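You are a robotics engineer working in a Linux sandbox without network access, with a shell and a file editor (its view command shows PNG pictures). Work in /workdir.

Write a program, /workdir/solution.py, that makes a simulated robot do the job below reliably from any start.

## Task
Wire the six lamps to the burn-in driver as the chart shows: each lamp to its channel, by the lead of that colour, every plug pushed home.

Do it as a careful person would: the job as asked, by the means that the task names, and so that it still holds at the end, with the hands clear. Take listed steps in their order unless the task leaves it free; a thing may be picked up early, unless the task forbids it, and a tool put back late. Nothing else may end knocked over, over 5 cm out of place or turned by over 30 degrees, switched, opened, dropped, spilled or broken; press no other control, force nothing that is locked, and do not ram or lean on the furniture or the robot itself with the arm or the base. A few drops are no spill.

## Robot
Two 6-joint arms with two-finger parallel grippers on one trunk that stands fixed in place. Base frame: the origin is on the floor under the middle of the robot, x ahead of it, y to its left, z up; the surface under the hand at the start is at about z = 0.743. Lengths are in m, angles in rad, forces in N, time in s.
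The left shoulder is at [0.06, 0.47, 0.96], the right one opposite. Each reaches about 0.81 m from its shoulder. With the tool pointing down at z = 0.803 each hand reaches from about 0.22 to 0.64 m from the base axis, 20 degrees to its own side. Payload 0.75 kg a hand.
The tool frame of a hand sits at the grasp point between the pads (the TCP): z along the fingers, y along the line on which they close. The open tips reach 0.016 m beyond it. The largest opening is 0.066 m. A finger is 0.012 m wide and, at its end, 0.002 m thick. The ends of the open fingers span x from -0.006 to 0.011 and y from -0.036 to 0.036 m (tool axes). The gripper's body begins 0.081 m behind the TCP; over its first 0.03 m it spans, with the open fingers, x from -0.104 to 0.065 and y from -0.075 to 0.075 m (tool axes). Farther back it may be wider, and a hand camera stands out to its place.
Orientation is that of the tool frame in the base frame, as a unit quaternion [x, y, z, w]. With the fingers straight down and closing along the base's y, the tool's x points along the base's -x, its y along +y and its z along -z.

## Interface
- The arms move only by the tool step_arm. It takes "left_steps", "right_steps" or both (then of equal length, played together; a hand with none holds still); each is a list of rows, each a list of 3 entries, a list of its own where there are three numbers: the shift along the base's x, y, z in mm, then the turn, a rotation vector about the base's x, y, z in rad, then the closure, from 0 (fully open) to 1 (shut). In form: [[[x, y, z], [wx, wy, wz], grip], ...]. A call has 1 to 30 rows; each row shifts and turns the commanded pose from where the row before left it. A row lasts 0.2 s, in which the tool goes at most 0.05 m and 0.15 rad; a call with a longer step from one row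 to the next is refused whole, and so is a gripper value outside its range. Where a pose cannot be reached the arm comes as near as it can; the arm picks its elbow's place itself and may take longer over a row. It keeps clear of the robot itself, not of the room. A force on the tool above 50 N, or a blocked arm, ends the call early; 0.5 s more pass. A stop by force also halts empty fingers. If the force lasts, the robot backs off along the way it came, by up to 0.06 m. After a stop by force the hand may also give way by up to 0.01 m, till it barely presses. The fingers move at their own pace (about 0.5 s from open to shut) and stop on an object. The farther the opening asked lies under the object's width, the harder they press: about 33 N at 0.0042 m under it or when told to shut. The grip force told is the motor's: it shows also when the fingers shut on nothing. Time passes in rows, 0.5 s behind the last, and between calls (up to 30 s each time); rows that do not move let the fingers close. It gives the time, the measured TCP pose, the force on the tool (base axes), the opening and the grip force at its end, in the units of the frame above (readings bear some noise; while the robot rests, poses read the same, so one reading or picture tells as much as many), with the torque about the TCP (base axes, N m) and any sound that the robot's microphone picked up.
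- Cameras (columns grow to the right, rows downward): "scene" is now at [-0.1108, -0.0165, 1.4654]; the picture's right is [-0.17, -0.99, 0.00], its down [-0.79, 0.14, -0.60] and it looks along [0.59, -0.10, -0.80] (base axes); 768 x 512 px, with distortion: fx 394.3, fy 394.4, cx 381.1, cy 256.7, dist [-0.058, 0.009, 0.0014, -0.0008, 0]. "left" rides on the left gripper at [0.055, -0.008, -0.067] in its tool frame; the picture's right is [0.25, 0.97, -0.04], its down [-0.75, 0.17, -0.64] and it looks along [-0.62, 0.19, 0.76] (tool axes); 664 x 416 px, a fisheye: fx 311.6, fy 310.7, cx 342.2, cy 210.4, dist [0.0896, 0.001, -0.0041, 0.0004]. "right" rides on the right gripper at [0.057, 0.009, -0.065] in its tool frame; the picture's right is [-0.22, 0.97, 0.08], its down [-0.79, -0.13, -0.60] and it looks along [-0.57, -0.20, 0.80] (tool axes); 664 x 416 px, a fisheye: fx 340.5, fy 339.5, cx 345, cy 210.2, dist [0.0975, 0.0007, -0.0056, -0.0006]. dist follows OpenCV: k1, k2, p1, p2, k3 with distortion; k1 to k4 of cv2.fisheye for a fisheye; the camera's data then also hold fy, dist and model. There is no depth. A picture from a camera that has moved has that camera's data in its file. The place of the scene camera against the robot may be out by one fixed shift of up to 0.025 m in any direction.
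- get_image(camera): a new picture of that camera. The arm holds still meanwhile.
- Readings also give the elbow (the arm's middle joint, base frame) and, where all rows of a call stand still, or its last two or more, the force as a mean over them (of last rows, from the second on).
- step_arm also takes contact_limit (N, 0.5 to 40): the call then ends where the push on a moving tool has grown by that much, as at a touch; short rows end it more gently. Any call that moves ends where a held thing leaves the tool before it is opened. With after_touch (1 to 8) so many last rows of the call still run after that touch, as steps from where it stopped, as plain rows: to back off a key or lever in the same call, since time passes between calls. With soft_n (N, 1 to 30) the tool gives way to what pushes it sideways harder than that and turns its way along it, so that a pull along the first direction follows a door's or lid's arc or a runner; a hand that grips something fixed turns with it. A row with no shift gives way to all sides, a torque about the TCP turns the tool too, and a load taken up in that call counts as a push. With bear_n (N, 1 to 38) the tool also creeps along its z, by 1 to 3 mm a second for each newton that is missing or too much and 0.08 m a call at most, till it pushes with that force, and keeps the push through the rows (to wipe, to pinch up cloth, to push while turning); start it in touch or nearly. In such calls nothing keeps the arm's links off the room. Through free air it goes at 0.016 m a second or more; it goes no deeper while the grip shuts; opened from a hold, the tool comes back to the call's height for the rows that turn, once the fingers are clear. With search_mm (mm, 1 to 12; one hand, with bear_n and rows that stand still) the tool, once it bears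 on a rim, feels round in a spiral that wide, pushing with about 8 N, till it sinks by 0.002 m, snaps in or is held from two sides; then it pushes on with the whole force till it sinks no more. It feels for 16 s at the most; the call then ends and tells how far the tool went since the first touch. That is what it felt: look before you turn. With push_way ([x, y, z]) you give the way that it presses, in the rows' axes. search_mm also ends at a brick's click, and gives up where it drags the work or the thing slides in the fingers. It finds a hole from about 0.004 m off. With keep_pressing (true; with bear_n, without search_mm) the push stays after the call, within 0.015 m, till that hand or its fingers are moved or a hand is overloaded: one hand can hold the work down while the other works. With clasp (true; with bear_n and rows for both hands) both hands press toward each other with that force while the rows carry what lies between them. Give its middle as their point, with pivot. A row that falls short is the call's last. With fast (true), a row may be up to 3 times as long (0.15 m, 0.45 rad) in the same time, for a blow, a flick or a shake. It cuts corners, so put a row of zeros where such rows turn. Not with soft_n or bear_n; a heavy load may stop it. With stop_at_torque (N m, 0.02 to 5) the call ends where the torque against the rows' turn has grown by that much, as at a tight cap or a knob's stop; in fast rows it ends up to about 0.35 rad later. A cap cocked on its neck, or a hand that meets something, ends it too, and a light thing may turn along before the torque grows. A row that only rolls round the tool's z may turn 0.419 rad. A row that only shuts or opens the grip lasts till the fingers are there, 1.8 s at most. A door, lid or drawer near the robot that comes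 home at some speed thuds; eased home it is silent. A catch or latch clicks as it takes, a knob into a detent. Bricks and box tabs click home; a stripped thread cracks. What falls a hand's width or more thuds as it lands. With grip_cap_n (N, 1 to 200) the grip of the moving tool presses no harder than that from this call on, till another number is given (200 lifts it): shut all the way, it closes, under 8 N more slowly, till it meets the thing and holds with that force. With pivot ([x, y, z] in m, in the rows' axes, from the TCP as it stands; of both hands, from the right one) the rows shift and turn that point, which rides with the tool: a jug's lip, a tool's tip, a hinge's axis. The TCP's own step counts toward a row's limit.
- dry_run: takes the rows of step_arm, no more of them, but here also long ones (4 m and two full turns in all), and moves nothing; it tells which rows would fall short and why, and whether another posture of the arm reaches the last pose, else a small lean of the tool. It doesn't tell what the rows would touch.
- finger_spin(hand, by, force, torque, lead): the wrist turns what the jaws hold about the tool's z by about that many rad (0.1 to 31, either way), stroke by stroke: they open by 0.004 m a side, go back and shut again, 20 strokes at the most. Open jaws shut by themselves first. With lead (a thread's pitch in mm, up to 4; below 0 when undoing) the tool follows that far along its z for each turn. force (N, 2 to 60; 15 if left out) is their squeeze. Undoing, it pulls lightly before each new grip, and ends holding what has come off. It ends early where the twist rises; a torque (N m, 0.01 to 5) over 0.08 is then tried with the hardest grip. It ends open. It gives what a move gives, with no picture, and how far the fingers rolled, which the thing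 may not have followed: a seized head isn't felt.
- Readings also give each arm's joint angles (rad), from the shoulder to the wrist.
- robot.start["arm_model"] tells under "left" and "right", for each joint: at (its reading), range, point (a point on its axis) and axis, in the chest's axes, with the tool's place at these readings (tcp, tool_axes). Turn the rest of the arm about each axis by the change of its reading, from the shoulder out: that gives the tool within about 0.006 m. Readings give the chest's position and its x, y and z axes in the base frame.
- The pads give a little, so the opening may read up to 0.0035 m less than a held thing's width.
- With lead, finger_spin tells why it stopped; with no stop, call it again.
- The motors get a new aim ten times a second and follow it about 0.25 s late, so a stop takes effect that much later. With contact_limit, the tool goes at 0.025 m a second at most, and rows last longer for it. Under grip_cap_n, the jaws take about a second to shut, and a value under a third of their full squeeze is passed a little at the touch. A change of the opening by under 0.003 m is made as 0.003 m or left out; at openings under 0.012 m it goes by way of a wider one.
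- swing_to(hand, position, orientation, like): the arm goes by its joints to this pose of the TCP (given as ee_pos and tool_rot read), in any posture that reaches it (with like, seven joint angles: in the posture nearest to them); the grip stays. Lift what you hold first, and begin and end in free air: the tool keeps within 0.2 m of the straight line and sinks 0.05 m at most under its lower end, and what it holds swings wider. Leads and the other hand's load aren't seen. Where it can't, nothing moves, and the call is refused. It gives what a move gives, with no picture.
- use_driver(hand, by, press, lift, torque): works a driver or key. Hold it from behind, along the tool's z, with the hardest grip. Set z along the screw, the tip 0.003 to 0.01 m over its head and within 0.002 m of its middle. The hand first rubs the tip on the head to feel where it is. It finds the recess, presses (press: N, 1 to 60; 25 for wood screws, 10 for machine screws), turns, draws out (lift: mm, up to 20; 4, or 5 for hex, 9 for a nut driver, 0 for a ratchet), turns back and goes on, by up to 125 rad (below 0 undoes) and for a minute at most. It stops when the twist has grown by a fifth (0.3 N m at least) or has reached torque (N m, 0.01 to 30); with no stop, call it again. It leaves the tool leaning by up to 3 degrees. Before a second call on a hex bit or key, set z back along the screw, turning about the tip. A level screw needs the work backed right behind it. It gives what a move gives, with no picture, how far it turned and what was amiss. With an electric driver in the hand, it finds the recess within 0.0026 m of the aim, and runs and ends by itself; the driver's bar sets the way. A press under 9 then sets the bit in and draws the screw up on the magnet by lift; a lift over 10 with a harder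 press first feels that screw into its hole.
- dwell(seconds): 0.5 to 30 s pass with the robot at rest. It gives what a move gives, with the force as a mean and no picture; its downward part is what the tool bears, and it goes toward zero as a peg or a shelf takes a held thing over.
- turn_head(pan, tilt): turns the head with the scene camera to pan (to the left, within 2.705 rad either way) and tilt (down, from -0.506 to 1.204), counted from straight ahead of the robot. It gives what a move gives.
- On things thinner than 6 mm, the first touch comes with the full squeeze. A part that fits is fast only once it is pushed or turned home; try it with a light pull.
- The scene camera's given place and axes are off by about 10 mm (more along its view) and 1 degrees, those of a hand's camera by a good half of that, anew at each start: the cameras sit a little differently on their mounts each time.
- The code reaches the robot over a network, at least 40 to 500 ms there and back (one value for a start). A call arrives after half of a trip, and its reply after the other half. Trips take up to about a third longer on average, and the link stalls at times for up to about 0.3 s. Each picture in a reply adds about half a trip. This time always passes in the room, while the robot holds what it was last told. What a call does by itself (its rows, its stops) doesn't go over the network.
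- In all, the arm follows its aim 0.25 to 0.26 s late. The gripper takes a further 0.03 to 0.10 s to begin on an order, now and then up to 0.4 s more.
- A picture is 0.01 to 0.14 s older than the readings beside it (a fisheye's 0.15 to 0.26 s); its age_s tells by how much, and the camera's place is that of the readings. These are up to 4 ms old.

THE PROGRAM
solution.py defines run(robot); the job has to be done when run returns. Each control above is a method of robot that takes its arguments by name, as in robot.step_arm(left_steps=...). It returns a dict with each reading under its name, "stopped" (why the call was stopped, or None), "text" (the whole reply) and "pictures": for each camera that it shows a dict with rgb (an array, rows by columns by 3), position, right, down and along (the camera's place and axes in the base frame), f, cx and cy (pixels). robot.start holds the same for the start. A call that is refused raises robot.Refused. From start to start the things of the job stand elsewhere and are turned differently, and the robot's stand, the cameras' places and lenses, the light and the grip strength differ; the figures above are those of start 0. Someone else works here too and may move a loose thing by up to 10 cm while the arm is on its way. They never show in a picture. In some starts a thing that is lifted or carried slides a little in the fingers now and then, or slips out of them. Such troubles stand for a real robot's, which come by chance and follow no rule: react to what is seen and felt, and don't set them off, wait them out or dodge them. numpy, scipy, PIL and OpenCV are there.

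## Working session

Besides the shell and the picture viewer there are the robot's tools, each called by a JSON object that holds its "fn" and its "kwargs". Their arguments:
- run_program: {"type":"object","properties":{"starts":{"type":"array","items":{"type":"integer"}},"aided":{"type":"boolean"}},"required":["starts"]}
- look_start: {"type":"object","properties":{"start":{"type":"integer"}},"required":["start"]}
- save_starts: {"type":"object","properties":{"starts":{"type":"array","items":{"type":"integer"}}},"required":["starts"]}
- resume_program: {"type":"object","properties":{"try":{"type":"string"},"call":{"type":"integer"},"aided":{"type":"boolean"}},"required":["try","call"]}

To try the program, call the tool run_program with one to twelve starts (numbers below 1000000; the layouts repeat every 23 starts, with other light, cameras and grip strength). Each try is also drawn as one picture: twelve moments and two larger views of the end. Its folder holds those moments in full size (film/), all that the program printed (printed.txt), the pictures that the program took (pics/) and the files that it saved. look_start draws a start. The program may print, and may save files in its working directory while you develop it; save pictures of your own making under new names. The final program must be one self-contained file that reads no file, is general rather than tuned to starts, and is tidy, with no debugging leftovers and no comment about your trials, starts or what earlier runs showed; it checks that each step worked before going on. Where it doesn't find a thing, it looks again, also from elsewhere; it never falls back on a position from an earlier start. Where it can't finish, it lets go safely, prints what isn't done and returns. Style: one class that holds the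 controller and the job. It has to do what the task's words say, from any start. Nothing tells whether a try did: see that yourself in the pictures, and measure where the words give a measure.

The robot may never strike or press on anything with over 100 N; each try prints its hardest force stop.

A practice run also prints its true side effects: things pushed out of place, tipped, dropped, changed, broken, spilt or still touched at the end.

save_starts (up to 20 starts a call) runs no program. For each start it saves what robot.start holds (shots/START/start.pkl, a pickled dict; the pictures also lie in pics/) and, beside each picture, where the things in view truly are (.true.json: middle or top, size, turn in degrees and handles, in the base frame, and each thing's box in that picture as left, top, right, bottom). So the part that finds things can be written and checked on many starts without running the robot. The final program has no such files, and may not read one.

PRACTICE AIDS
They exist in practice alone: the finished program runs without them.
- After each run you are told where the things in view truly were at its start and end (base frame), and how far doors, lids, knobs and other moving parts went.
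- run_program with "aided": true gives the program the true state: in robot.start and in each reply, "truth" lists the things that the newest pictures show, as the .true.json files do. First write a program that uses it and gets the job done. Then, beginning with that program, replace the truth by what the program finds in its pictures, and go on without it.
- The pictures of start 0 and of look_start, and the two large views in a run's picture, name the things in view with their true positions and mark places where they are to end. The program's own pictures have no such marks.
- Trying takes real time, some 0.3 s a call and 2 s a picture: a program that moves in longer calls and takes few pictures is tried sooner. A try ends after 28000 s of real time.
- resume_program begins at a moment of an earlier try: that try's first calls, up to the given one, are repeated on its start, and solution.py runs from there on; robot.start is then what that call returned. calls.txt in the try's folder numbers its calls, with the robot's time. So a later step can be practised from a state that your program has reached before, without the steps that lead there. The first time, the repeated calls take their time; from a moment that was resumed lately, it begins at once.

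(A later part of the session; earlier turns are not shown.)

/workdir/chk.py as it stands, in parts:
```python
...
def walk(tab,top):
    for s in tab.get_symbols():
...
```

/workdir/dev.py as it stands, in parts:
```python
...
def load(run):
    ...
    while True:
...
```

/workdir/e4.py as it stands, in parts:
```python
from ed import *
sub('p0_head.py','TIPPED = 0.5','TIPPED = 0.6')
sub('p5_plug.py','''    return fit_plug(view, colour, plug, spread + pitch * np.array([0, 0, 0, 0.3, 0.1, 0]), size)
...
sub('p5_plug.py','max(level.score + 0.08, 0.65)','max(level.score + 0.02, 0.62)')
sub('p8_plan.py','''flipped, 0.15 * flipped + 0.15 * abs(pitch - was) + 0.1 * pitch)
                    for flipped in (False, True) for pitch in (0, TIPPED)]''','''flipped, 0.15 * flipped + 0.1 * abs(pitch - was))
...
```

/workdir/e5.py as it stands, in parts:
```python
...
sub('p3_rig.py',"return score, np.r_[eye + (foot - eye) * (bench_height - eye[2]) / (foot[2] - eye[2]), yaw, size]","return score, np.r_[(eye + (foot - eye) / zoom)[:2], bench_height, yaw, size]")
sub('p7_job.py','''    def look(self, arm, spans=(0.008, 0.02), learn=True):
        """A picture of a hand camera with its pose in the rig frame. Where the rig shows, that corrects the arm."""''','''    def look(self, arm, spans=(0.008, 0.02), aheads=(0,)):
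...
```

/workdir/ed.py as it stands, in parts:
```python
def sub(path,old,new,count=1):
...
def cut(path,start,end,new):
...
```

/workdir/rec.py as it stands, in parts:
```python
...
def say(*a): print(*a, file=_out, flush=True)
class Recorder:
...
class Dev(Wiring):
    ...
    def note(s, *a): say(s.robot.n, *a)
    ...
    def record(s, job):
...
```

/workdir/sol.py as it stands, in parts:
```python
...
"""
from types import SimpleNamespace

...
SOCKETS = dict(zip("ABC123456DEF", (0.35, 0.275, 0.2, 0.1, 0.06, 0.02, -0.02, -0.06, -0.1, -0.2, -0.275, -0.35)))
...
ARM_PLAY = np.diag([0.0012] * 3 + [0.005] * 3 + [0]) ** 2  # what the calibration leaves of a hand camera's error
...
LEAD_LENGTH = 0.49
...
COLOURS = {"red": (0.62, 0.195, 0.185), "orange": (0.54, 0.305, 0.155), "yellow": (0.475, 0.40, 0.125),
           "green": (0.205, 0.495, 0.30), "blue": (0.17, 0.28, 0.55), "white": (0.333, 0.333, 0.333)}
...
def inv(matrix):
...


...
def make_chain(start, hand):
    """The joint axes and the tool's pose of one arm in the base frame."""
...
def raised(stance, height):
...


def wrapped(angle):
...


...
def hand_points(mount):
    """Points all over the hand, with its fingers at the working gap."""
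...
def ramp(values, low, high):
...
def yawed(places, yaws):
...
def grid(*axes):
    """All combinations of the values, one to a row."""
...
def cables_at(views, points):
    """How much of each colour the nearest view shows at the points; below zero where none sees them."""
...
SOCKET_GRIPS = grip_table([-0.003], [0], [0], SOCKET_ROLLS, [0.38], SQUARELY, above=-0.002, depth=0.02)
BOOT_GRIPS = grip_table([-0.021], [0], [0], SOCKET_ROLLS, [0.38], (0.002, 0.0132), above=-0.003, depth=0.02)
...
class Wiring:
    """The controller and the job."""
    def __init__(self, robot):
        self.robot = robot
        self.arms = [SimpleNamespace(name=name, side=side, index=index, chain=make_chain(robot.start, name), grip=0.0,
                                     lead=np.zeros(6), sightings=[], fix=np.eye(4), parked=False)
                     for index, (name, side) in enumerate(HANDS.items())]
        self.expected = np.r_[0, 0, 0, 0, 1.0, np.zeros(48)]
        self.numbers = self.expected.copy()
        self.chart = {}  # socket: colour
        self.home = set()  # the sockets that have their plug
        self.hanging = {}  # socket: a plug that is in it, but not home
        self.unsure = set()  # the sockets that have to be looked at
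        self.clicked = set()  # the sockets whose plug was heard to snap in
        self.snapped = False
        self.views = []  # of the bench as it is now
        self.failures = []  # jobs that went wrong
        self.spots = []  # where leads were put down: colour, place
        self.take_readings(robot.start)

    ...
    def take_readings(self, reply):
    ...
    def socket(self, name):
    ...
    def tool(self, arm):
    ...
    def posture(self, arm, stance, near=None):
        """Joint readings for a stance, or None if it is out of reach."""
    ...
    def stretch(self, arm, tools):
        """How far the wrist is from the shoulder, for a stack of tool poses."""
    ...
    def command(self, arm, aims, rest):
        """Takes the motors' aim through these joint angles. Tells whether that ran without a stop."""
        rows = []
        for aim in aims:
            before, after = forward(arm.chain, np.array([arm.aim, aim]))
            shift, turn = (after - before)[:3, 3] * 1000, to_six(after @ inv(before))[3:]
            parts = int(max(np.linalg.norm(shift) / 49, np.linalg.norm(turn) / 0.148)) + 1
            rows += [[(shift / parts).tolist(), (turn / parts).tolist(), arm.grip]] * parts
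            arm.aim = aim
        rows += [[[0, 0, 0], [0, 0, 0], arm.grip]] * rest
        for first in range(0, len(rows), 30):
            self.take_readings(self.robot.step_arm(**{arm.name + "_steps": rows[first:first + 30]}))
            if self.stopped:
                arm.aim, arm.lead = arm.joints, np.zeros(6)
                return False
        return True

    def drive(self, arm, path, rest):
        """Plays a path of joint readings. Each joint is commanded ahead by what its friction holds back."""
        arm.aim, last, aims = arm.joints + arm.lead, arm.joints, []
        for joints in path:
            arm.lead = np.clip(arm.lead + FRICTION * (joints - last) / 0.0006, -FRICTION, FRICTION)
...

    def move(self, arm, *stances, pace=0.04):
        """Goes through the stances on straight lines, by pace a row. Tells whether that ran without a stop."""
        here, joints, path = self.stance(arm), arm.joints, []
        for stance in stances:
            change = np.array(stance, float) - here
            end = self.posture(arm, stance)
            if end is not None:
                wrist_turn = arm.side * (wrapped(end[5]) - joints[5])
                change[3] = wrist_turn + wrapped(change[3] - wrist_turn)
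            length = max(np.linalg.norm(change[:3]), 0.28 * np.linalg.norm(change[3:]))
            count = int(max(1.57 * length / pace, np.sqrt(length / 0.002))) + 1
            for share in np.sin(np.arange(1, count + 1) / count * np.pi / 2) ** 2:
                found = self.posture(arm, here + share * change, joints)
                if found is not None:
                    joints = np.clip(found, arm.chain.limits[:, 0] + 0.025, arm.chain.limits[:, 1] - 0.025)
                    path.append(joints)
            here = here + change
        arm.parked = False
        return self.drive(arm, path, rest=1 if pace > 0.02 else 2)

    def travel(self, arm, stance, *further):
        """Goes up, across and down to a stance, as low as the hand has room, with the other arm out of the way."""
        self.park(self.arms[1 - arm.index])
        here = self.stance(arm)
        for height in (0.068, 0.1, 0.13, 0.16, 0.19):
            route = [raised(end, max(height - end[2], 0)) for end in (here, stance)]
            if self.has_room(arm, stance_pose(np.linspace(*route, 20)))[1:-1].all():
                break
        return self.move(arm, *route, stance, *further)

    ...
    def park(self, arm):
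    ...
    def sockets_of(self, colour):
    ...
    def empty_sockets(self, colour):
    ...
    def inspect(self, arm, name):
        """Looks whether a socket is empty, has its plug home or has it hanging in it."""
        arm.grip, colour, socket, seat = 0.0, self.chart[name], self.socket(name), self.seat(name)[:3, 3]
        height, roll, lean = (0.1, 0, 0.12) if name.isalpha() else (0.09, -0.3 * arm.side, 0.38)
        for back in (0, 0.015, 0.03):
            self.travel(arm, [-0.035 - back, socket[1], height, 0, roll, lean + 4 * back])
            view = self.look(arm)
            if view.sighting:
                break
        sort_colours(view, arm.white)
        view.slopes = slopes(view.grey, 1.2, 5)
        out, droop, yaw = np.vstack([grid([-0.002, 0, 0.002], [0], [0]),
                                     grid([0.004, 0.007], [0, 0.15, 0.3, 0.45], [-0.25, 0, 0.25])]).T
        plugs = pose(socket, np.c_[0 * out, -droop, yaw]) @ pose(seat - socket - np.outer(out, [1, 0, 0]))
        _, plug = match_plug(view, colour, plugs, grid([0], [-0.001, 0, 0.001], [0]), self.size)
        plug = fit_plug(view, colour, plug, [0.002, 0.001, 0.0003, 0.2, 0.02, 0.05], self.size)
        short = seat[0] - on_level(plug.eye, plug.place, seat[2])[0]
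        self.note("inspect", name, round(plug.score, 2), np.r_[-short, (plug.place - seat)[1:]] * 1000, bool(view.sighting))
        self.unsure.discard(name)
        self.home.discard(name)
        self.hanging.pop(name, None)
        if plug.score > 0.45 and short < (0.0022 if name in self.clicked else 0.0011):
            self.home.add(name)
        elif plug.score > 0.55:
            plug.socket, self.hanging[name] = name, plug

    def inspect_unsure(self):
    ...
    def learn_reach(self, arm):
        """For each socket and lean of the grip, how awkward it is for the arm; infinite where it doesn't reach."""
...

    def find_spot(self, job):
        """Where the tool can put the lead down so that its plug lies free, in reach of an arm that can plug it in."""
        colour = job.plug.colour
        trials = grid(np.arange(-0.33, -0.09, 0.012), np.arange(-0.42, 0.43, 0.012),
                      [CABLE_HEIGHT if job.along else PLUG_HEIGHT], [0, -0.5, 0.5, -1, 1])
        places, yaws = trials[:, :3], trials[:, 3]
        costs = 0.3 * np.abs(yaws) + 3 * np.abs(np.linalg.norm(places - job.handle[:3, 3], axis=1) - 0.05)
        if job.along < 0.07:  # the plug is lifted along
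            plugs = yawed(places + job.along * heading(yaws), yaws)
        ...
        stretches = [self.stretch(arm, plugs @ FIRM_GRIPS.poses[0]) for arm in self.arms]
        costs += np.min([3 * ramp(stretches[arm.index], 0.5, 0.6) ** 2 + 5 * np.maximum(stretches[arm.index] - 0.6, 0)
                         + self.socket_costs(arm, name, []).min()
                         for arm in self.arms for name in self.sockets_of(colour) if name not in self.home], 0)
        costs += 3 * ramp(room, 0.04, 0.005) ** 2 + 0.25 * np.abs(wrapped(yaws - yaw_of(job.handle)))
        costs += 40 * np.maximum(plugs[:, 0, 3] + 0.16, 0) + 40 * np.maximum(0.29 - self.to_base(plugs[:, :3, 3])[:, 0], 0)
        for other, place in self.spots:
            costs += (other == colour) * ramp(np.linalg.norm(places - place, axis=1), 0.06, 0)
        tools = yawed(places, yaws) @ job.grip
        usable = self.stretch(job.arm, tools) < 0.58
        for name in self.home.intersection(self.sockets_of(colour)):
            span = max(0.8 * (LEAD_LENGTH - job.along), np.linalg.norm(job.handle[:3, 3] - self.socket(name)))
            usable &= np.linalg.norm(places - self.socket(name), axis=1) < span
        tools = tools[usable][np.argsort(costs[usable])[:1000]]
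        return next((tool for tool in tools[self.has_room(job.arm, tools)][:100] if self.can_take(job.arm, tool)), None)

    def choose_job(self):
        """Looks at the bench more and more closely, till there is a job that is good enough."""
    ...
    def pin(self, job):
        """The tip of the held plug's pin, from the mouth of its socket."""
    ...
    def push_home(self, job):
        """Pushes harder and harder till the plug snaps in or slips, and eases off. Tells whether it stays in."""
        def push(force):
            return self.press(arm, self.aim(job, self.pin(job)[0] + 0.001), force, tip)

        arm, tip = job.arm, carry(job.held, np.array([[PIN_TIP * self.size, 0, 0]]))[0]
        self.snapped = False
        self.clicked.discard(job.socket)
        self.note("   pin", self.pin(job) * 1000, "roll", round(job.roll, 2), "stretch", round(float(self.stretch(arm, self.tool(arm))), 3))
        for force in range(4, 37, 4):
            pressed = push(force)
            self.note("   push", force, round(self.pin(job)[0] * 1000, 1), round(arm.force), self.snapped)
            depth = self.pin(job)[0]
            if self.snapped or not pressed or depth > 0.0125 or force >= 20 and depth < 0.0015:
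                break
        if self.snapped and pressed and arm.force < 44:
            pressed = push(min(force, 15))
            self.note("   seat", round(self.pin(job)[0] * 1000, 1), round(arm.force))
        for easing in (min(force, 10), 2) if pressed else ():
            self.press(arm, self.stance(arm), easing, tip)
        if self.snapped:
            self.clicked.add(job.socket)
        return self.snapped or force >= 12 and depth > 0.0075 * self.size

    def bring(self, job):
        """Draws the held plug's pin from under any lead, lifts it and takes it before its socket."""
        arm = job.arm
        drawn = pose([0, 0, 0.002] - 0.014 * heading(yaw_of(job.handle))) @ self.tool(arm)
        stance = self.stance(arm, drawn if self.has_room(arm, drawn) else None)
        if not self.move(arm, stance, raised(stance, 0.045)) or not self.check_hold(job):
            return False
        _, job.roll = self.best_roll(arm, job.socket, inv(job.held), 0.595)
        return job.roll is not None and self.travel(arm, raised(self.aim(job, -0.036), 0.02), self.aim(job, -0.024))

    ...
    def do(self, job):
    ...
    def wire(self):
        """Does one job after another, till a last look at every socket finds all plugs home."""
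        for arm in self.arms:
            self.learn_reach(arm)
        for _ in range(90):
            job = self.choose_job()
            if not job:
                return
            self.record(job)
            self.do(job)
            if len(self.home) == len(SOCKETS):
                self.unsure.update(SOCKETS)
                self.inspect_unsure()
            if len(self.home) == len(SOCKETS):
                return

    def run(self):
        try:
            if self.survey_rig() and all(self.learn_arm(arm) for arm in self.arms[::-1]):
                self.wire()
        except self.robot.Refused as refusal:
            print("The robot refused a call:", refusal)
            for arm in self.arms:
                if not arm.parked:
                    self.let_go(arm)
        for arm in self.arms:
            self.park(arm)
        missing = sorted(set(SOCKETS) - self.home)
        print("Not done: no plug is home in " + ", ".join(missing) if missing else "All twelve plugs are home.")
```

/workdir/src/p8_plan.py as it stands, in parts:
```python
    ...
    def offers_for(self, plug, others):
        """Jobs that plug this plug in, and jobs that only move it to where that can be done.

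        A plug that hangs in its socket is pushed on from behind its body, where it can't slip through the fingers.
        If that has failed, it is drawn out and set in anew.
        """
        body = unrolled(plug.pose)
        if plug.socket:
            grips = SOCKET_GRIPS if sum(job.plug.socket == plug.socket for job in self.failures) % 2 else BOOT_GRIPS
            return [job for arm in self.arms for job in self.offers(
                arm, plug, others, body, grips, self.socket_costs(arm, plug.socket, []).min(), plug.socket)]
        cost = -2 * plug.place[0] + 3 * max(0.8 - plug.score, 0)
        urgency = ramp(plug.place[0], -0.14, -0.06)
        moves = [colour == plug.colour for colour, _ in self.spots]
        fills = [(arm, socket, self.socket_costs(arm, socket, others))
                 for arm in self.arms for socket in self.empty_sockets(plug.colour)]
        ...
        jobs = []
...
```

View /workdir/v/a.png

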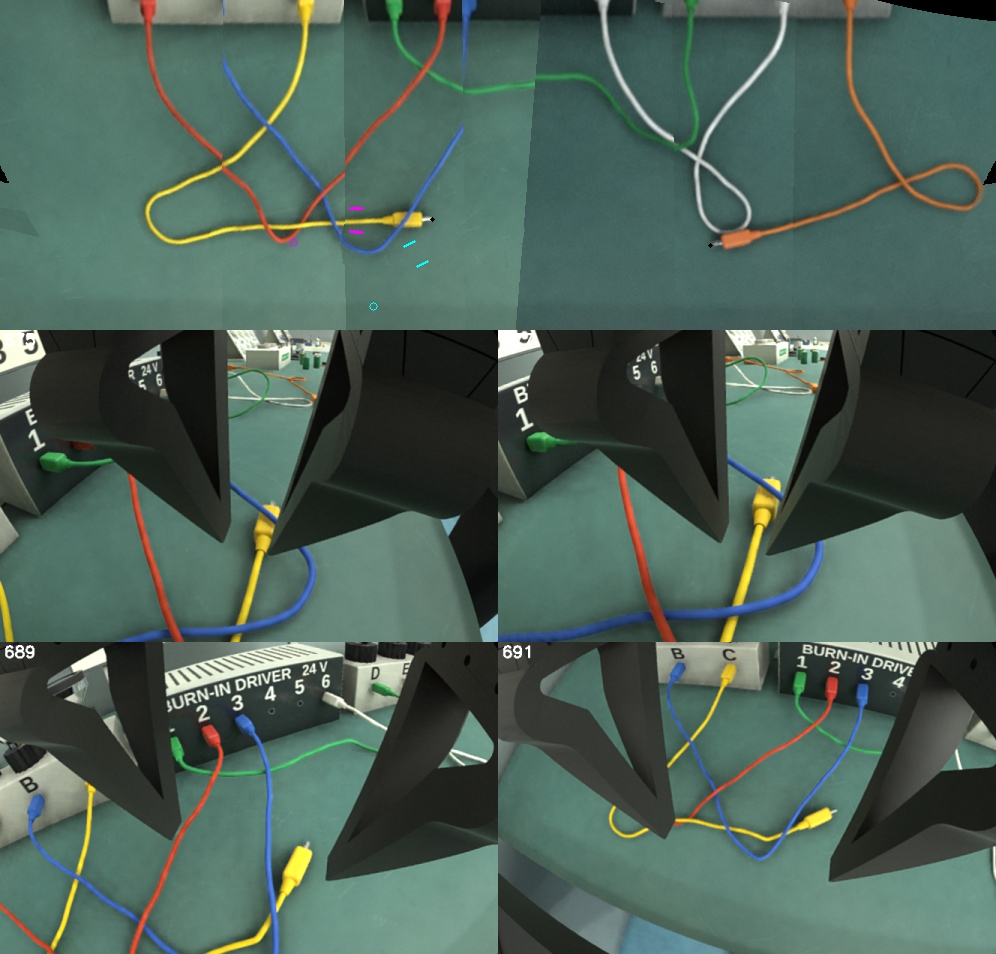

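```bash
cd /workdir && export OMP_NUM_THREADS=1 OPENBLAS_NUM_THREADS=1 && python3 - <<'E'
from ed import *
sub('p0_head.py','from types import SimpleNamespace','from collections import Counter\nfrom types import SimpleNamespace')
sub('p7_job.py','''        self.clicked = set()  # the sockets whose plug was heard to snap in
''','''        self.seatings = Counter()  # socket: how often its plug was pushed home since it snapped in
''')
cut('p7_job.py','    def move(self','            length = max(','''    def unwound(self, arm, stance):
        """The stance with its yaw counted on from the present one, the way round that the wrist can turn."""
        stance, joints = np.array(stance, float), self.posture(arm, stance)
        if joints is not None:
            yaw = self.stance(arm)[3] + arm.side * (wrapped(joints[5]) - arm.joints[5])
            stance[3] = yaw + wrapped(stance[3] - yaw)
        return stance

    def move(self, arm, *stances, pace=0.04):
        """Goes through the stances on straight lines, by pace a row. Tells whether that ran without a stop."""
        here, joints, path = self.stance(arm), arm.joints, []
        for stance in stances:
            change = self.unwound(arm, stance) - here
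''')
sub('p7_job.py','''        here = self.stance(arm)
        for height in (0.068, 0.1, 0.13, 0.16, 0.19):
            route = [raised(end, max(height - end[2], 0)) for end in (here, stance)]
''','''        ends = self.stance(arm), self.unwound(arm, stance)
        for height in (0.068, 0.1, 0.13, 0.16, 0.19):
            route = [raised(end, max(height - end[2], 0)) for end in ends]
''')
sub('p7_job.py','''                return True
        return False

    def press(''','''                return True
            if arm.force > 30:
                break
        return False

    def press(''')
sub('p8_plan.py','''        if plug.score > 0.45 and short < (0.0022 if name in self.clicked else 0.0011):
            self.home.add(name)
''','''        if plug.score < 0.45 or short > 0.0022:
            self.seatings[name] = 0
        if plug.score > 0.45 and short < 0.0011 or self.seatings[name] > 1:
            self.home.add(name)
''')
cut('p8_plan.py','        self.clicked.discard(job.socket)\n','    def bring(','''        self.note("   pin", self.pin(job) * 1000, "roll", round(job.roll, 2), "stretch", round(float(self.stretch(arm, self.tool(arm))), 3))
        for force in range(4, 21 if self.seatings[job.socket] else 37, 4):
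            pressed = push(force)
            self.note("   push", force, round(self.pin(job)[0] * 1000, 1), round(arm.force), self.snapped)
            depth = self.pin(job)[0]
            if self.snapped or not pressed or depth > 0.0125 or force >= 20 and depth < 0.0015:
                break
        if self.snapped and pressed and arm.force < 44:
            pressed = push(15)
            self.note("   seat", round(self.pin(job)[0] * 1000, 1), round(arm.force))
        for easing in (10, 2) if pressed else ():
            self.press(arm, self.stance(arm), easing, tip)
        if self.snapped or self.seatings[job.socket]:
            self.seatings[job.socket] += 1
        return self.snapped or force >= 12 and depth > 0.0075 * self.size

''')
cut('p8_plan.py','        for _ in range(90):','    def run(self)','''        idle = 0
        for _ in range(90):
            job = self.choose_job()
            if job:
                self.record(job)
                self.do(job)
            idle = 0 if job else idle + 1
            if idle or len(self.home) == len(SOCKETS):
                self.unsure.update(SOCKETS)
                self.inspect_unsure()
            if idle > 1 or len(self.home) == len(SOCKETS):
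                return

''')
sub('p8_plan.py','''        tools = yawed(places, yaws) @ job.grip
        usable = self.stretch(job.arm, tools) < 0.58
''','''        costs += 3 * self.tautness(job.handle[:3, 3], places) * bool(job.along)
        tools = yawed(places, yaws) @ job.grip
        usable = self.stretch(job.arm, tools) < 0.58
''')
sub('p8_plan.py','''    def find_spot(self, job):''','''    def tautness(self, start, places):
        """How taut the wired leads that loop round a start get, if they are drawn along to each of the places."""
        behind = cables_at(self.views, start - grid(np.arange(0, 0.1, 0.003), [0], [0])).max(0)
        loops = [self.sockets_of(colour) for colour, shown in zip(COLOURS, behind)
                 if shown > 0.5 and not self.empty_sockets(colour)]
        spans = [sum(np.linalg.norm(places - self.socket(name), axis=1) for name in loop) for loop in loops]
        return sum(ramp(span, LEAD_LENGTH - 0.01, LEAD_LENGTH + 0.04) for span in spans)

    def find_spot(self, job):''')
E
sh build.sh; python3 chk.py sol.py; cat > res.py <<'E'

def _stream(path):
    f=open(path,'rb'); out=[]
    while True:
        try: out.append(_pk.load(f))
        except (EOFError,_pk.UnpicklingError): return out
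def run(robot):
    name,call,parked=RES
    d = Dev(Recorder(robot))
    start=_pk.load(open(f'/workdir/runs/{name}/rec.pkl','rb'))[2]
    looks=_stream(f'/workdir/runs/{name}/looks.pkl')
    for a in d.arms:
        a.chain=make_chain(start,a.name)
        own=[l for l in looks if l['hand']==a.name]
        a.mount=own[-1]['mount']; a.white=own[-1]['white']; a.points=hand_points(a.mount); a.parked=a.name==parked
        for l in own:
            s=l['sighting']
            if s and l['call']<=call: a.sightings.append((l['joints'], s.camera, s.size, np.linalg.cholesky(inv(s.doubt + ARM_PLAY)).T))
    l=[l for l in looks if l['call']<=call][-1]
    d.numbers=l['numbers']; d.expected[:5]=d.numbers[:5]; d.home=set(l['home']); d.take_readings(robot.start)
    d.chart=dict(zip("ABCDEF235164", ["red", "blue", "yellow", "green", "white", "orange"] * 2))
    d.seatings.update(d.home)
    try:
        for a in d.arms: d.learn_reach(a)
        d.unsure.update(UNSURE); d.inspect_unsure()
        d.wire()
        for a in d.arms: d.park(a)
    except Exception: say(_tb.format_exc())
    d.note("END", sorted(set(SOCKETS) - d.home), len(d.failures), len(d.spots))
E
tail -30 runs/018_start70/out.txt; sed -n '800,812p' runs/018_start70/calls.txt
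```

```text
read only ['Refused', 'T', 'add', 'all', 'any', 'append', 'as_euler', 'as_matrix', 'as_rotvec', 'astype', 'copy', 'discard', 'get', 'get_image', 'intersection', 'isalpha', 'isdigit', 'items', 'join', 'max', 'mean', 'min', 'note', 'pop', 'query', 'record', 'reshape', 'shape', 'split', 'start', 'step_arm', 'sum', 'tolist', 'turn_head', 'update', 'values']
never read ['__init__'] ['_']
job. ['along', 'arm', 'arrived', 'cost', 'grip', 'grips', 'handle', 'held', 'others', 'planned', 'plug', 'roll', 'socket', 'spot', 'tolerance']
780    blocked [0.0 0.1 0.1] 0.76
782    shut 0.0123
784    held 0.99 0.99 [-6.9 0.0 1.4 3.3 -0.6 377.3] None 0.0123
787    held 1.0 1.0 [-6.9 0.1 1.4 -5.0 -0.3 375.9] 100 0.0123
789    held 0.99 0.99 [-6.9 0.1 1.4 -5.4 -0.1 374.9] 109 0.0123
791    AGAIN [0.2 0.6 -1.9]
793    held 1.0 1.0 [-7.0 0.1 1.5 -6.2 -0.6 373.7] 91 0.0123
795    held 1.0 1.0 [-6.9 0.1 1.5 -6.2 -0.2 372.6] 110 0.0123
797    pin [-0.0 0.1 0.7] roll -0.4 stretch 0.522
798    push 4 2.0 18 False
799    push 8 3.7 29 False
800    push 12 4.5 31 False
801    push 16 5.6 29 False
802    push 20 8.6 39 True
803    seat 9.6 30
810 inspect 4 0.96 [-0.1 0.3 0.0] True
812 inspect 6 1.0 [-0.4 -0.2 0.0] True
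814 inspect 5 0.99 [-0.3 0.1 -0.0] True
816 inspect 4 0.94 [0.0 0.3 0.0] True
818 inspect 3 0.96 [-0.2 1.0 -0.0] True
820 inspect 2 1.0 [-0.2 0.0 -0.2] True
822 inspect 1 1.0 [-0.1 -0.2 -0.3] True
824 inspect C 1.0 [-0.7 -0.1 -0.2] True
826 inspect B 1.0 [-1.6 -0.1 -0.1] True
828 inspect A 1.0 [-0.8 -0.3 -0.2] True
831 inspect F 1.0 [-0.5 0.3 -0.2] True
833 inspect E 0.99 [-0.5 -0.0 -0.1] True
835 inspect D 1.0 [-0.4 0.0 -0.3] True
836 END [] 4 5
real 1900 cpu 150 MB 224
800 1714.3 s step_arm
801 1716.3 s step_arm
802 1718.2 s step_arm
803 1720.3 s step_arm
804 1722.3 s step_arm
805 1724.3 s step_arm
806 1726.1 s step_arm
807 1727.8 s step_arm
808 1729.7 s step_arm
809 1732.1 s step_arm
810 1732.3 s get_image
811 1735.4 s step_arm
812 1735.7 s get_image
```

```bash
cd /workdir && (cat sol.py rec.py res.py; echo "RES=('018_start70',835,'left'); UNSURE='B'") > solution.py && python3 -c "import ast;ast.parse(open('solution.py').read())"
```

```text
(no output)
```

{"fn": "resume_program", "kwargs": {"try": "018_start70", "call": 835}}

```text
start 70: the program ran to its end; ended at 1905 s after 62 calls; force stops 1, the hardest at 50 N; side effects: none; picture: runs/019_start70/film.png
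truly, at the start (base frame, m): red lead middle [0.482, 0.202, 0.748]; red plug middle [0.409, 0.058, 0.752], turned 61.0 degrees; red plug middle [0.543, 0.063, 0.752], turned 36.0 degrees; blue lead middle [0.287, 0.382, 0.749]; blue plug middle [0.281, 0.237, 0.752], turned 96.0 degrees; blue plug middle [0.312, 0.242, 0.752], turned -76.0 degrees; yellow lead middle [0.356, 0.347, 0.748]; yellow plug middle [0.359, 0.199, 0.752], turned 66.0 degrees; yellow plug middle [0.377, 0.208, 0.752], turned 89.0 degrees; green lead middle [0.271, 0.025, 0.748]; green plug middle [0.29, 0.163, 0.752], turned 2.0 degrees; green plug middle [0.346, 0.152, 0.752], turned -108.0 degrees; white lead middle [0.508, -0.142, 0.749]; white plug middle [0.434, -0.034, 0.752], turned -120.0 degrees; white plug middle [0.496, 0.018, 0.752], turned 66.0 degrees; orange lead middle [0.363, -0.285, 0.748]
truly, at the end (base frame, m): red lead middle [0.428, 0.284, 0.776]; red plug middle [0.549, 0.142, 0.789], turned -89.0 degrees; red plug middle [0.544, 0.432, 0.789], turned -88.0 degrees; blue lead middle [0.422, 0.209, 0.768]; blue plug middle [0.549, 0.101, 0.789], turned 87.0 degrees; blue plug middle [0.545, 0.355, 0.789], turned -170.0 degrees; yellow lead middle [0.429, 0.171, 0.764]; yellow plug middle [0.551, 0.019, 0.789], turned 91.0 degrees; yellow plug middle [0.546, 0.278, 0.789], turned 111.0 degrees; green lead middle [0.475, -0.005, 0.777]; green plug middle [0.554, -0.118, 0.789], turned -100.0 degrees; green plug middle [0.548, 0.183, 0.789], turned -84.0 degrees; white lead middle [0.438, -0.12, 0.763]; white plug middle [0.555, -0.195, 0.789], turned -24.0 degrees; white plug middle [0.551, -0.023, 0.789], turned 92.0 degrees; orange lead middle [0.46, -0.109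, 0.772]
```

```bash
cd /workdir && cat runs/019_start70/out.txt | cut -c1-160
```

```text
3 inspect B 1.0 [-1.8 -0.1 -0.0] True
18 plugs missing 0
18 JOB left blue B 0.0 0.1 0.5 [-36 274  41  -3   0 377] False
23    shut 0.0073
23    pin [8.0 -0.1 -0.1] roll 0.0 stretch 0.41
24    push 4 8.1 20 False
25    push 8 8.2 18 False
26    push 12 8.2 25 False
27    push 16 8.3 32 False
28    push 20 9.1 32 False
36 inspect B 1.0 [-0.8 -0.2 -0.1] True
38 inspect 6 1.0 [-0.4 -0.2 0.0] True
40 inspect 5 1.0 [-0.4 0.0 -0.0] True
42 inspect 4 1.0 [-0.5 0.1 0.0] True
44 inspect 3 1.0 [-0.8 0.7 -0.1] True
46 inspect 2 1.0 [-0.2 -0.0 -0.2] True
48 inspect 1 1.0 [-0.1 -0.2 -0.3] True
50 inspect C 1.0 [-0.7 -0.2 -0.2] True
52 inspect B 1.0 [-0.7 -0.1 -0.1] True
54 inspect A 1.0 [-0.8 -0.3 -0.2] True
57 inspect F 1.0 [-0.5 0.4 -0.2] True
59 inspect E 0.99 [-0.6 0.0 -0.1] True
61 inspect D 1.0 [-0.4 0.1 -0.2] True
62 END [] 0 0
```

```bash
cd /workdir && python3 - <<'E'
from ed import *
sub('p8_plan.py','range(4, 21 if self.seatings[job.socket] else 37, 4)','range(4, 29 if self.seatings[job.socket] else 37, 4)')
sub('p8_plan.py','''            grips = SOCKET_GRIPS if sum(job.plug.socket == plug.socket for job in self.failures) % 2 else BOOT_GRIPS
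''','''            failed = sum(job.plug.socket == plug.socket for job in self.failures)
            grips = SOCKET_GRIPS if failed % 2 and not self.seatings[plug.socket] else BOOT_GRIPS
''')
E
sh build.sh; sed -n 60,170p src/p3_rig.py; cat src/p6_chart.py; cut -c1-130 src/p1_glyphs.py | head -20; awk 'length>120 {print FILENAME": "FNR": "length}' src/*.py | wc -l
```

```text
        if name.isalpha():
            fill(0.1, [[y - 0.018, 0.085], [y + 0.018, 0.085], [y + 0.018, 0.14], [y - 0.018, 0.14]])
    return pattern


def find_rig(view, bench_height):
    """Rough place, turn and size of the rig, from the light and dark blocks of its front in the scene picture."""
    step = 0.004

    def matches(yaws, sizes, zooms):
        patterns = [(size, zoom, cv2.resize(front_pattern(size), None, fx=zoom / 4, fy=zoom / 4,
                                            interpolation=cv2.INTER_AREA)) for size in sizes for zoom in zooms]
        for yaw in yaws:
            plane = pose([0.57, 0.1, bench_height], [0, 0, yaw])
            flat = sample(view.rgb.min(2), plane_pixels(view, inv(plane) @ view.told, [0, 0.85, 0.26],
                                                        [0, -step, 0], [0, 0, -step], (425, 110)))
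            for size, zoom, pattern in patterns:
                _, score, _, (column, row) = cv2.minMaxLoc(cv2.matchTemplate(flat, pattern, cv2.TM_CCOEFF_NORMED))
                foot = [0, 0.85 - (column - 0.5) * step - 0.42 * zoom, 0.26 - (row - 0.5) * step - 0.115 * zoom]
                yield score, yaw, size, zoom, tuple(carry(plane, np.array([foot]))[0])

    _, yaw, _, zoom, _ = max(matches(np.arange(-0.42, 0.43, 0.02), [0.95, 1.05], np.arange(0.8, 1.22, 0.03)))
    near = np.linspace(-1, 1, 9)
    score, yaw, size, zoom, foot = max(matches(yaw + 0.03 * near, np.arange(0.86, 1.15, 0.01), zoom + 0.04 * near))
    eye = view.told[:3, 3]
    return score, np.r_[(eye + (foot - eye) / zoom)[:2], bench_height, yaw, size]


def face_edges(view, camera, size):
    """The rig's edge points that this camera should see well: their indices, pixels and normals in the picture."""
    points = sized(RIG.points, size)
    local = carry(inv(camera), points)
    pixels = project(view, local)
    fineness = -camera[0, 3] / np.sum(local ** 2, 1) * view.focal[0] / 1000
    good = in_picture(view, pixels, 6) & (fineness > 0.55) & (sample(view.hidden, pixels) < 0.5)
    ahead = project(view, carry(inv(camera), points + 1e-4 * np.cross(RIG.normals, [1, 0, 0])))
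    lighter = project(view, carry(inv(camera), points + 1e-4 * RIG.normals))
    normals = unit(ahead - pixels)[:, ::-1] * [1, -1]
    normals *= np.sign(np.sum(normals * (lighter - pixels), 1))[:, None]
    return np.flatnonzero(good), pixels[good], normals[good]


def search_face(view, camera, size, span):
    """The camera pose within about span of the given one under which the rig's edges fit the picture best."""
    index, _, _ = face_edges(view, camera, size)
    if len(index) < 30:
        return camera
    points, normals = sized(RIG.points[index], size), RIG.normals[index]
    middle = np.array([0, np.median(points[:, 1]), SOCKET_HEIGHT])
    step = max(0.0008, span / 25)
    margin = int(span / step) + 1
    corner = np.array([0, points[:, 1].max(), points[:, 2].max()])
    cells = np.round((corner - points)[:, 1:] / step).astype(int)
    pattern = np.zeros((cells[:, 1].max() + 1, cells[:, 0].max() + 1, 2), np.float32)
    np.add.at(pattern, (cells[:, 1], cells[:, 0]), -normals[:, 1:])
    grid = (pattern.shape[1] + 2 * margin, pattern.shape[0] + 2 * margin)
    corner += [0, margin * step, margin * step]

    def match(trial):
        flat = sample(view.grey, plane_pixels(view, trial, corner, [0, -step, 0], [0, 0, -step], grid))
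        _, score, _, at = cv2.minMaxLoc(cv2.matchTemplate(slopes(flat, 0.9, 30), pattern, cv2.TM_CCORR))
        return score, pose([0, (at[0] - margin) * step, (at[1] - margin) * step]) @ trial

    def varied(depth, roll, yaw):
        return pose(middle, [roll, 0, yaw]) @ pose(depth * unit(camera[:3, 3] - middle) - middle) @ camera

    wide = span > 0.02
    trials = [match(varied(depth * span, roll, yaw)) for depth in np.linspace(-0.7, 0.7, 7 if wide else 3)
              for roll in (np.linspace(-0.12, 0.12, 9) if wide else [0]) for yaw in ((-0.06, 0, 0.06) if wide else [0])]
    return max(trials, key=lambda trial: trial[0])[1]


def locate_camera(view, guess, size, span):
    """The pose of a hand camera in the rig frame and the rig's size, with their covariance; None if it isn't seen."""
    spread = np.r_[[span / 3] * 3, [1.5 * span] * 3, span / 3]
    x = np.r_[to_six(inv(guess) @ search_face(view, guess, size, span)), 0]
    for reach in (8, 6, 6, 4, 3, 2, 1.5) if span > 0.02 else (4, 3, 2, 1.5):
        index, pixels, normals = face_edges(view, guess @ from_six(x), size + x[6])
        if len(index) < 30:
            return None
        offsets, steepness = find_edges(view.grey, pixels, normals, reach)
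        labels = RIG.kinds[index] == "label"
        seen = steepness > np.where(labels, 9, 3)
        points, normals, kinds = RIG.points[index][seen], normals[seen], RIG.kinds[index][seen]
        found = pixels[seen] + offsets[seen, None] * normals
        noise = np.select([kinds == "foot", kinds == "rim"], [0.6, 1.0], 0.3) * reach / 1.5

        def residuals(xs):
            return edge_errors(view, inv(guess @ from_six(xs)), sized(points, size + xs[:, 6]), found, normals) / noise

        x, information, rest = solve(residuals, x, spread)
    marks = np.sum((kinds == "label") & (np.abs(rest) < 2.5))
    if marks < max(18, (0.85 if span > 0.02 else 0.7) * labels.sum()) or abs(x[6]) > max(span, 0.025):
        return None
    return SimpleNamespace(camera=guess @ from_six(x), size=size + x[6], doubt=inv(information / 4 + np.eye(7)),
                           marks=marks, share=marks / labels.sum())


def find_white(views, size):
    """The colour of the lamp boxes' white fronts in these views."""
    points = sized(np.array([[0, side * y, 0.022] for side in (1, -1) for y in np.linspace(0.18, 0.37, 30)]), size)
    samples = [np.ones((1, 3))]
    for view in views:
        pixels = project(view, carry(inv(view.camera), points))
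        samples.append(sample(view.rgb, pixels)[sample(1 - view.hidden, pixels) > 0.9] + 1)
    samples = np.vstack(samples)
    return np.median(samples / samples[:, 1:2], 0)


# ---------------------------------------------------------------- the chart

def glyph_pattern(name):
    """A letter or digit, 18 pixels high and dark, in the middle of a light picture."""
    loops = glyph_loops(name)
    low, high = np.vstack(loops).min(0), np.vstack(loops).max(0)
    pattern = np.ones((184, 184), np.float32)
    cv2.fillPoly(pattern, [np.int32(92 + (loop - (low + high) / 2) * [144, -144] / (high - low)[1]) for loop in loops], 0)
    return cv2.GaussianBlur(cv2.resize(pattern, (23, 23), interpolation=cv2.INTER_AREA), (0, 0), 0.8)


def read_chart(view, camera):
    """The colour of the lead for each socket, or nothing if the chart can't be read surely.

    The chart stands behind the driver. Each of its six columns has a lamp's letter, a bar and a channel's digit.
    """
    columns, digit_row = np.int32(np.round(26.8 * np.arange(6))), 56
    names = sorted(SOCKETS, key=str.isdigit)
    patterns = [glyph_pattern(name) for name in names]

    def best_place(step, tilt):
        right, down = step * np.array([[0, -1, tilt], [0, -tilt, -1]])
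        flat = sample(view.rgb, plane_pixels(view, camera, [0.13, 0.35, 0.46], right, down, (380, 220)))
        fits = np.dstack([cv2.matchTemplate(flat.mean(2), pattern, cv2.TM_CCOEFF_NORMED) for pattern in patterns])
        pairs = fits[:-digit_row, :, :6].max(2) + fits[digit_row:, :, 6:].max(2)
        _, score, _, (left, top) = cv2.minMaxLoc(sum(pairs[:, at:at - columns[-1] - 1] for at in columns))
        return score, cv2.dilate(fits, np.ones((5, 5)))[top:, left:], flat[top + 11:, left + 11:]

    trials = (best_place(*trial) for trial in grid(np.arange(0.0017, 0.00235, 0.00004), [-0.025, 0, 0.025]))
    _, fits, flat = max(trials, key=lambda trial: trial[0])
    strip = cv2.blur(flat, (3, 20))[digit_row // 2] + 1
    bars = strip[columns] / strip[columns + 11]
    tints = np.linalg.norm((bars / bars.sum(1, keepdims=True))[:, None] - list(COLOURS.values()), axis=2)
    picks = []
    for scores in (fits[0, columns, :6], fits[digit_row, columns, 6:], 1 - 2 * tints):
        column, pick = linear_sum_assignment(-scores)
        if scores[column, pick].min() < 0.65:
            return {}
        picks.append(pick)
    return {names[index]: list(COLOURS)[colour] for lamp, channel, colour in zip(*picks) for index in (lamp, 6 + channel)}
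# Outlines of the labels in tenths of a millimetre from their socket (right, up), the ink to their left.
GLYPHS = {
    "A": "-24,297 -30,290 -60,204 -92,122 -92,111 -85,110 -55,114 -42,150 -36,157 7,159 18,156 32,156 38,152 51,114"
         " 73,109 88,110 90,117 84,129 62,190 31,271 28,285 22,294 17,298 -2,296 -16,299 / -2,258 2,255 23,198 "
         "23,191 15,186 -1,184 -21,189 -27,193 -12,240 -5,255",
    "B": "-84,298 -86,293 -87,273 -84,185 -85,134 -83,113 -67,108 -39,111 -28,108 -8,111 14,108 51,114 71,126 "
         "79,134 86,151 86,173 81,186 76,193 51,207 54,213 66,222 74,236 76,259 69,276 63,283 48,292 23,298 -14,300"
         " -37,298 -56,301 / -44,187 -41,191 -25,193 -9,191 14,193 31,188 39,184 46,175 47,156 39,146 26,138 11,137"
         " -3,138 -22,136 -43,139 -46,143 / -45,266 -41,269 -14,271 18,268 28,263 33,257 36,245 34,236 29,228 "
         "15,222 -29,221 -40,223 -44,228",
    "C": "-47,286 -60,276 -72,261 -80,245 -85,221 -85,187 -79,164 -70,146 -58,132 -44,122 -28,115 -16,114 -7,110 "
         "24,112 44,117 57,122 77,142 84,152 84,161 71,168 57,170 52,168 39,150 21,141 -9,141 -22,147 -33,156 "
         "-43,174 -46,197 -46,228 -37,248 -27,259 -21,263 -5,268 22,268 36,261 57,241 64,242 79,248 83,252 82,258 "
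         "72,273 57,286 46,291 27,296 -9,298 -23,295",
    "D": "-80,296 -82,293 -82,114 -78,111 -64,109 -55,111 -44,109 -33,111 1,110 29,115 57,133 69,146 79,167 85,198 "
         "82,234 72,258 62,270 42,285 5,297 -45,298 -50,296 / -26,270 4,268 20,263 37,245 45,229 47,218 47,194 "
         "40,166 30,154 20,145 -5,138 -34,138 -40,140 -44,148 -44,260 -40,267",
    "E": "-72,295 -75,289 -74,115 -67,111 52,111 74,113 77,117 78,128 77,133 73,136 58,138 -26,137 -32,139 -37,147 "
         "-37,179 -35,186 -31,191 -25,193 -15,191 57,192 62,194 65,201 64,214 58,218 -24,218 -32,221 -36,229 "
         "-35,264 -29,268 -18,270 66,269 71,273 73,278 72,293 67,296 -42,297",
21
```

```bash
cd /workdir && cat > fin.py <<'E'
# builds final.py from src: drops the note/record statements and adds run()
import ast,glob
s=''.join(open(p).read() for p in sorted(glob.glob('src/p*.py')))
drop=set()
for n in ast.walk(ast.parse(s)):
    if isinstance(n,ast.Expr) and isinstance(n.value,ast.Call) and getattr(n.value.func,'attr','') in('note','record'):
        drop|=set(range(n.lineno-1,n.end_lineno))
s='\n'.join(l for i,l in enumerate(s.split('\n')) if i not in drop).rstrip('\n')+'\n\n\ndef run(robot):\n    Wiring(robot).run()\n'
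ast.parse(s); open('final.py','w').write(s)
for i,l in enumerate(s.split('\n')):
    if len(l)>120: print(i+1,len(l),l)
print(len(s.split('\n')),'lines')
E
python3 fin.py
```

```text
302 127         fill(1, [[low, FOOT], [high, FOOT], [high, top + 0.013 + 0.02 * (shade < 0)], [low, top + 0.013 + 0.02 * (shade < 0)]])
643 121     return SimpleNamespace(colour=colour, pose=plug, place=plug[:3, 3], score=score, eye=view.camera[:3, 3], socket=None)
679 123     depth *= cv2.morphologyEx(cv2.medianBlur(np.uint8(bench_map(view, view.bench)), 5), cv2.MORPH_CLOSE, np.ones((41, 41)))
838 122     cv2.fillPoly(pattern, [np.int32(92 + (loop - (low + high) / 2) * [144, -144] / (high - low)[1]) for loop in loops], 0)
870 122     return {names[index]: list(COLOURS)[colour] for lamp, channel, colour in zip(*picks) for index in (lamp, 6 + channel)}
1105 127                                            stack[:, 4:5] - sizes])[..., None] for arm, joints, seen, sizes, weights in records]
1135 122         for stance in (at(0.2, -0.24, 0.18, 0, 0, -0.1), at(0.3, -0.26, 0.16, 0, 0, -0.4), at(0.1, -0.2, 0.2, 0, 0, 0.2)):
1250 126         return next(((costs[i], rolls[i]) for i in np.argsort(costs) if stretches[i] < most and self.can_take(arm, tools[i])),
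1263 121         buried = sum(ramp(plug.place[0], -0.17, -0.08) for plug in others if -0.05 < (plug.place[1] - y) * toward < 0.12)
1275 124         blocked = clutter(self.views, plug.colour, self.plugged_colours(), others, tools, grips.gap) * (plug.socket is None)
1280 128         costs += (6 if along else 3.5) * blocked + tried + 0.1 * arm.parked + 8 * np.maximum(self.stretch(arm, tools) - 0.56, 0)
1283 124                                 tolerance=blocked[i] + 0.5 + 0.2 * tried[i], arrived=False) for i in np.argsort(costs)[:12]]
1354 123         costs += 40 * np.maximum(plugs[:, 0, 3] + 0.16, 0) + 40 * np.maximum(0.29 - self.to_base(plugs[:, :3, 3])[:, 0], 0)
1394 126             fits = [(place_plug(view, colour, job.plug.eye, job.plug.place, yaws + np.pi * flipped, pitch, shifts, self.size),
1458 121         return carry(self.tool(job.arm) @ job.held, np.array([[PIN_TIP * self.size, 0, 0]]))[0] - self.socket(job.socket)
1513 121         """Opens the fingers and lifts them clear. Given room, they open wide early, so that no plug rides up in them."""
1584 lines
```

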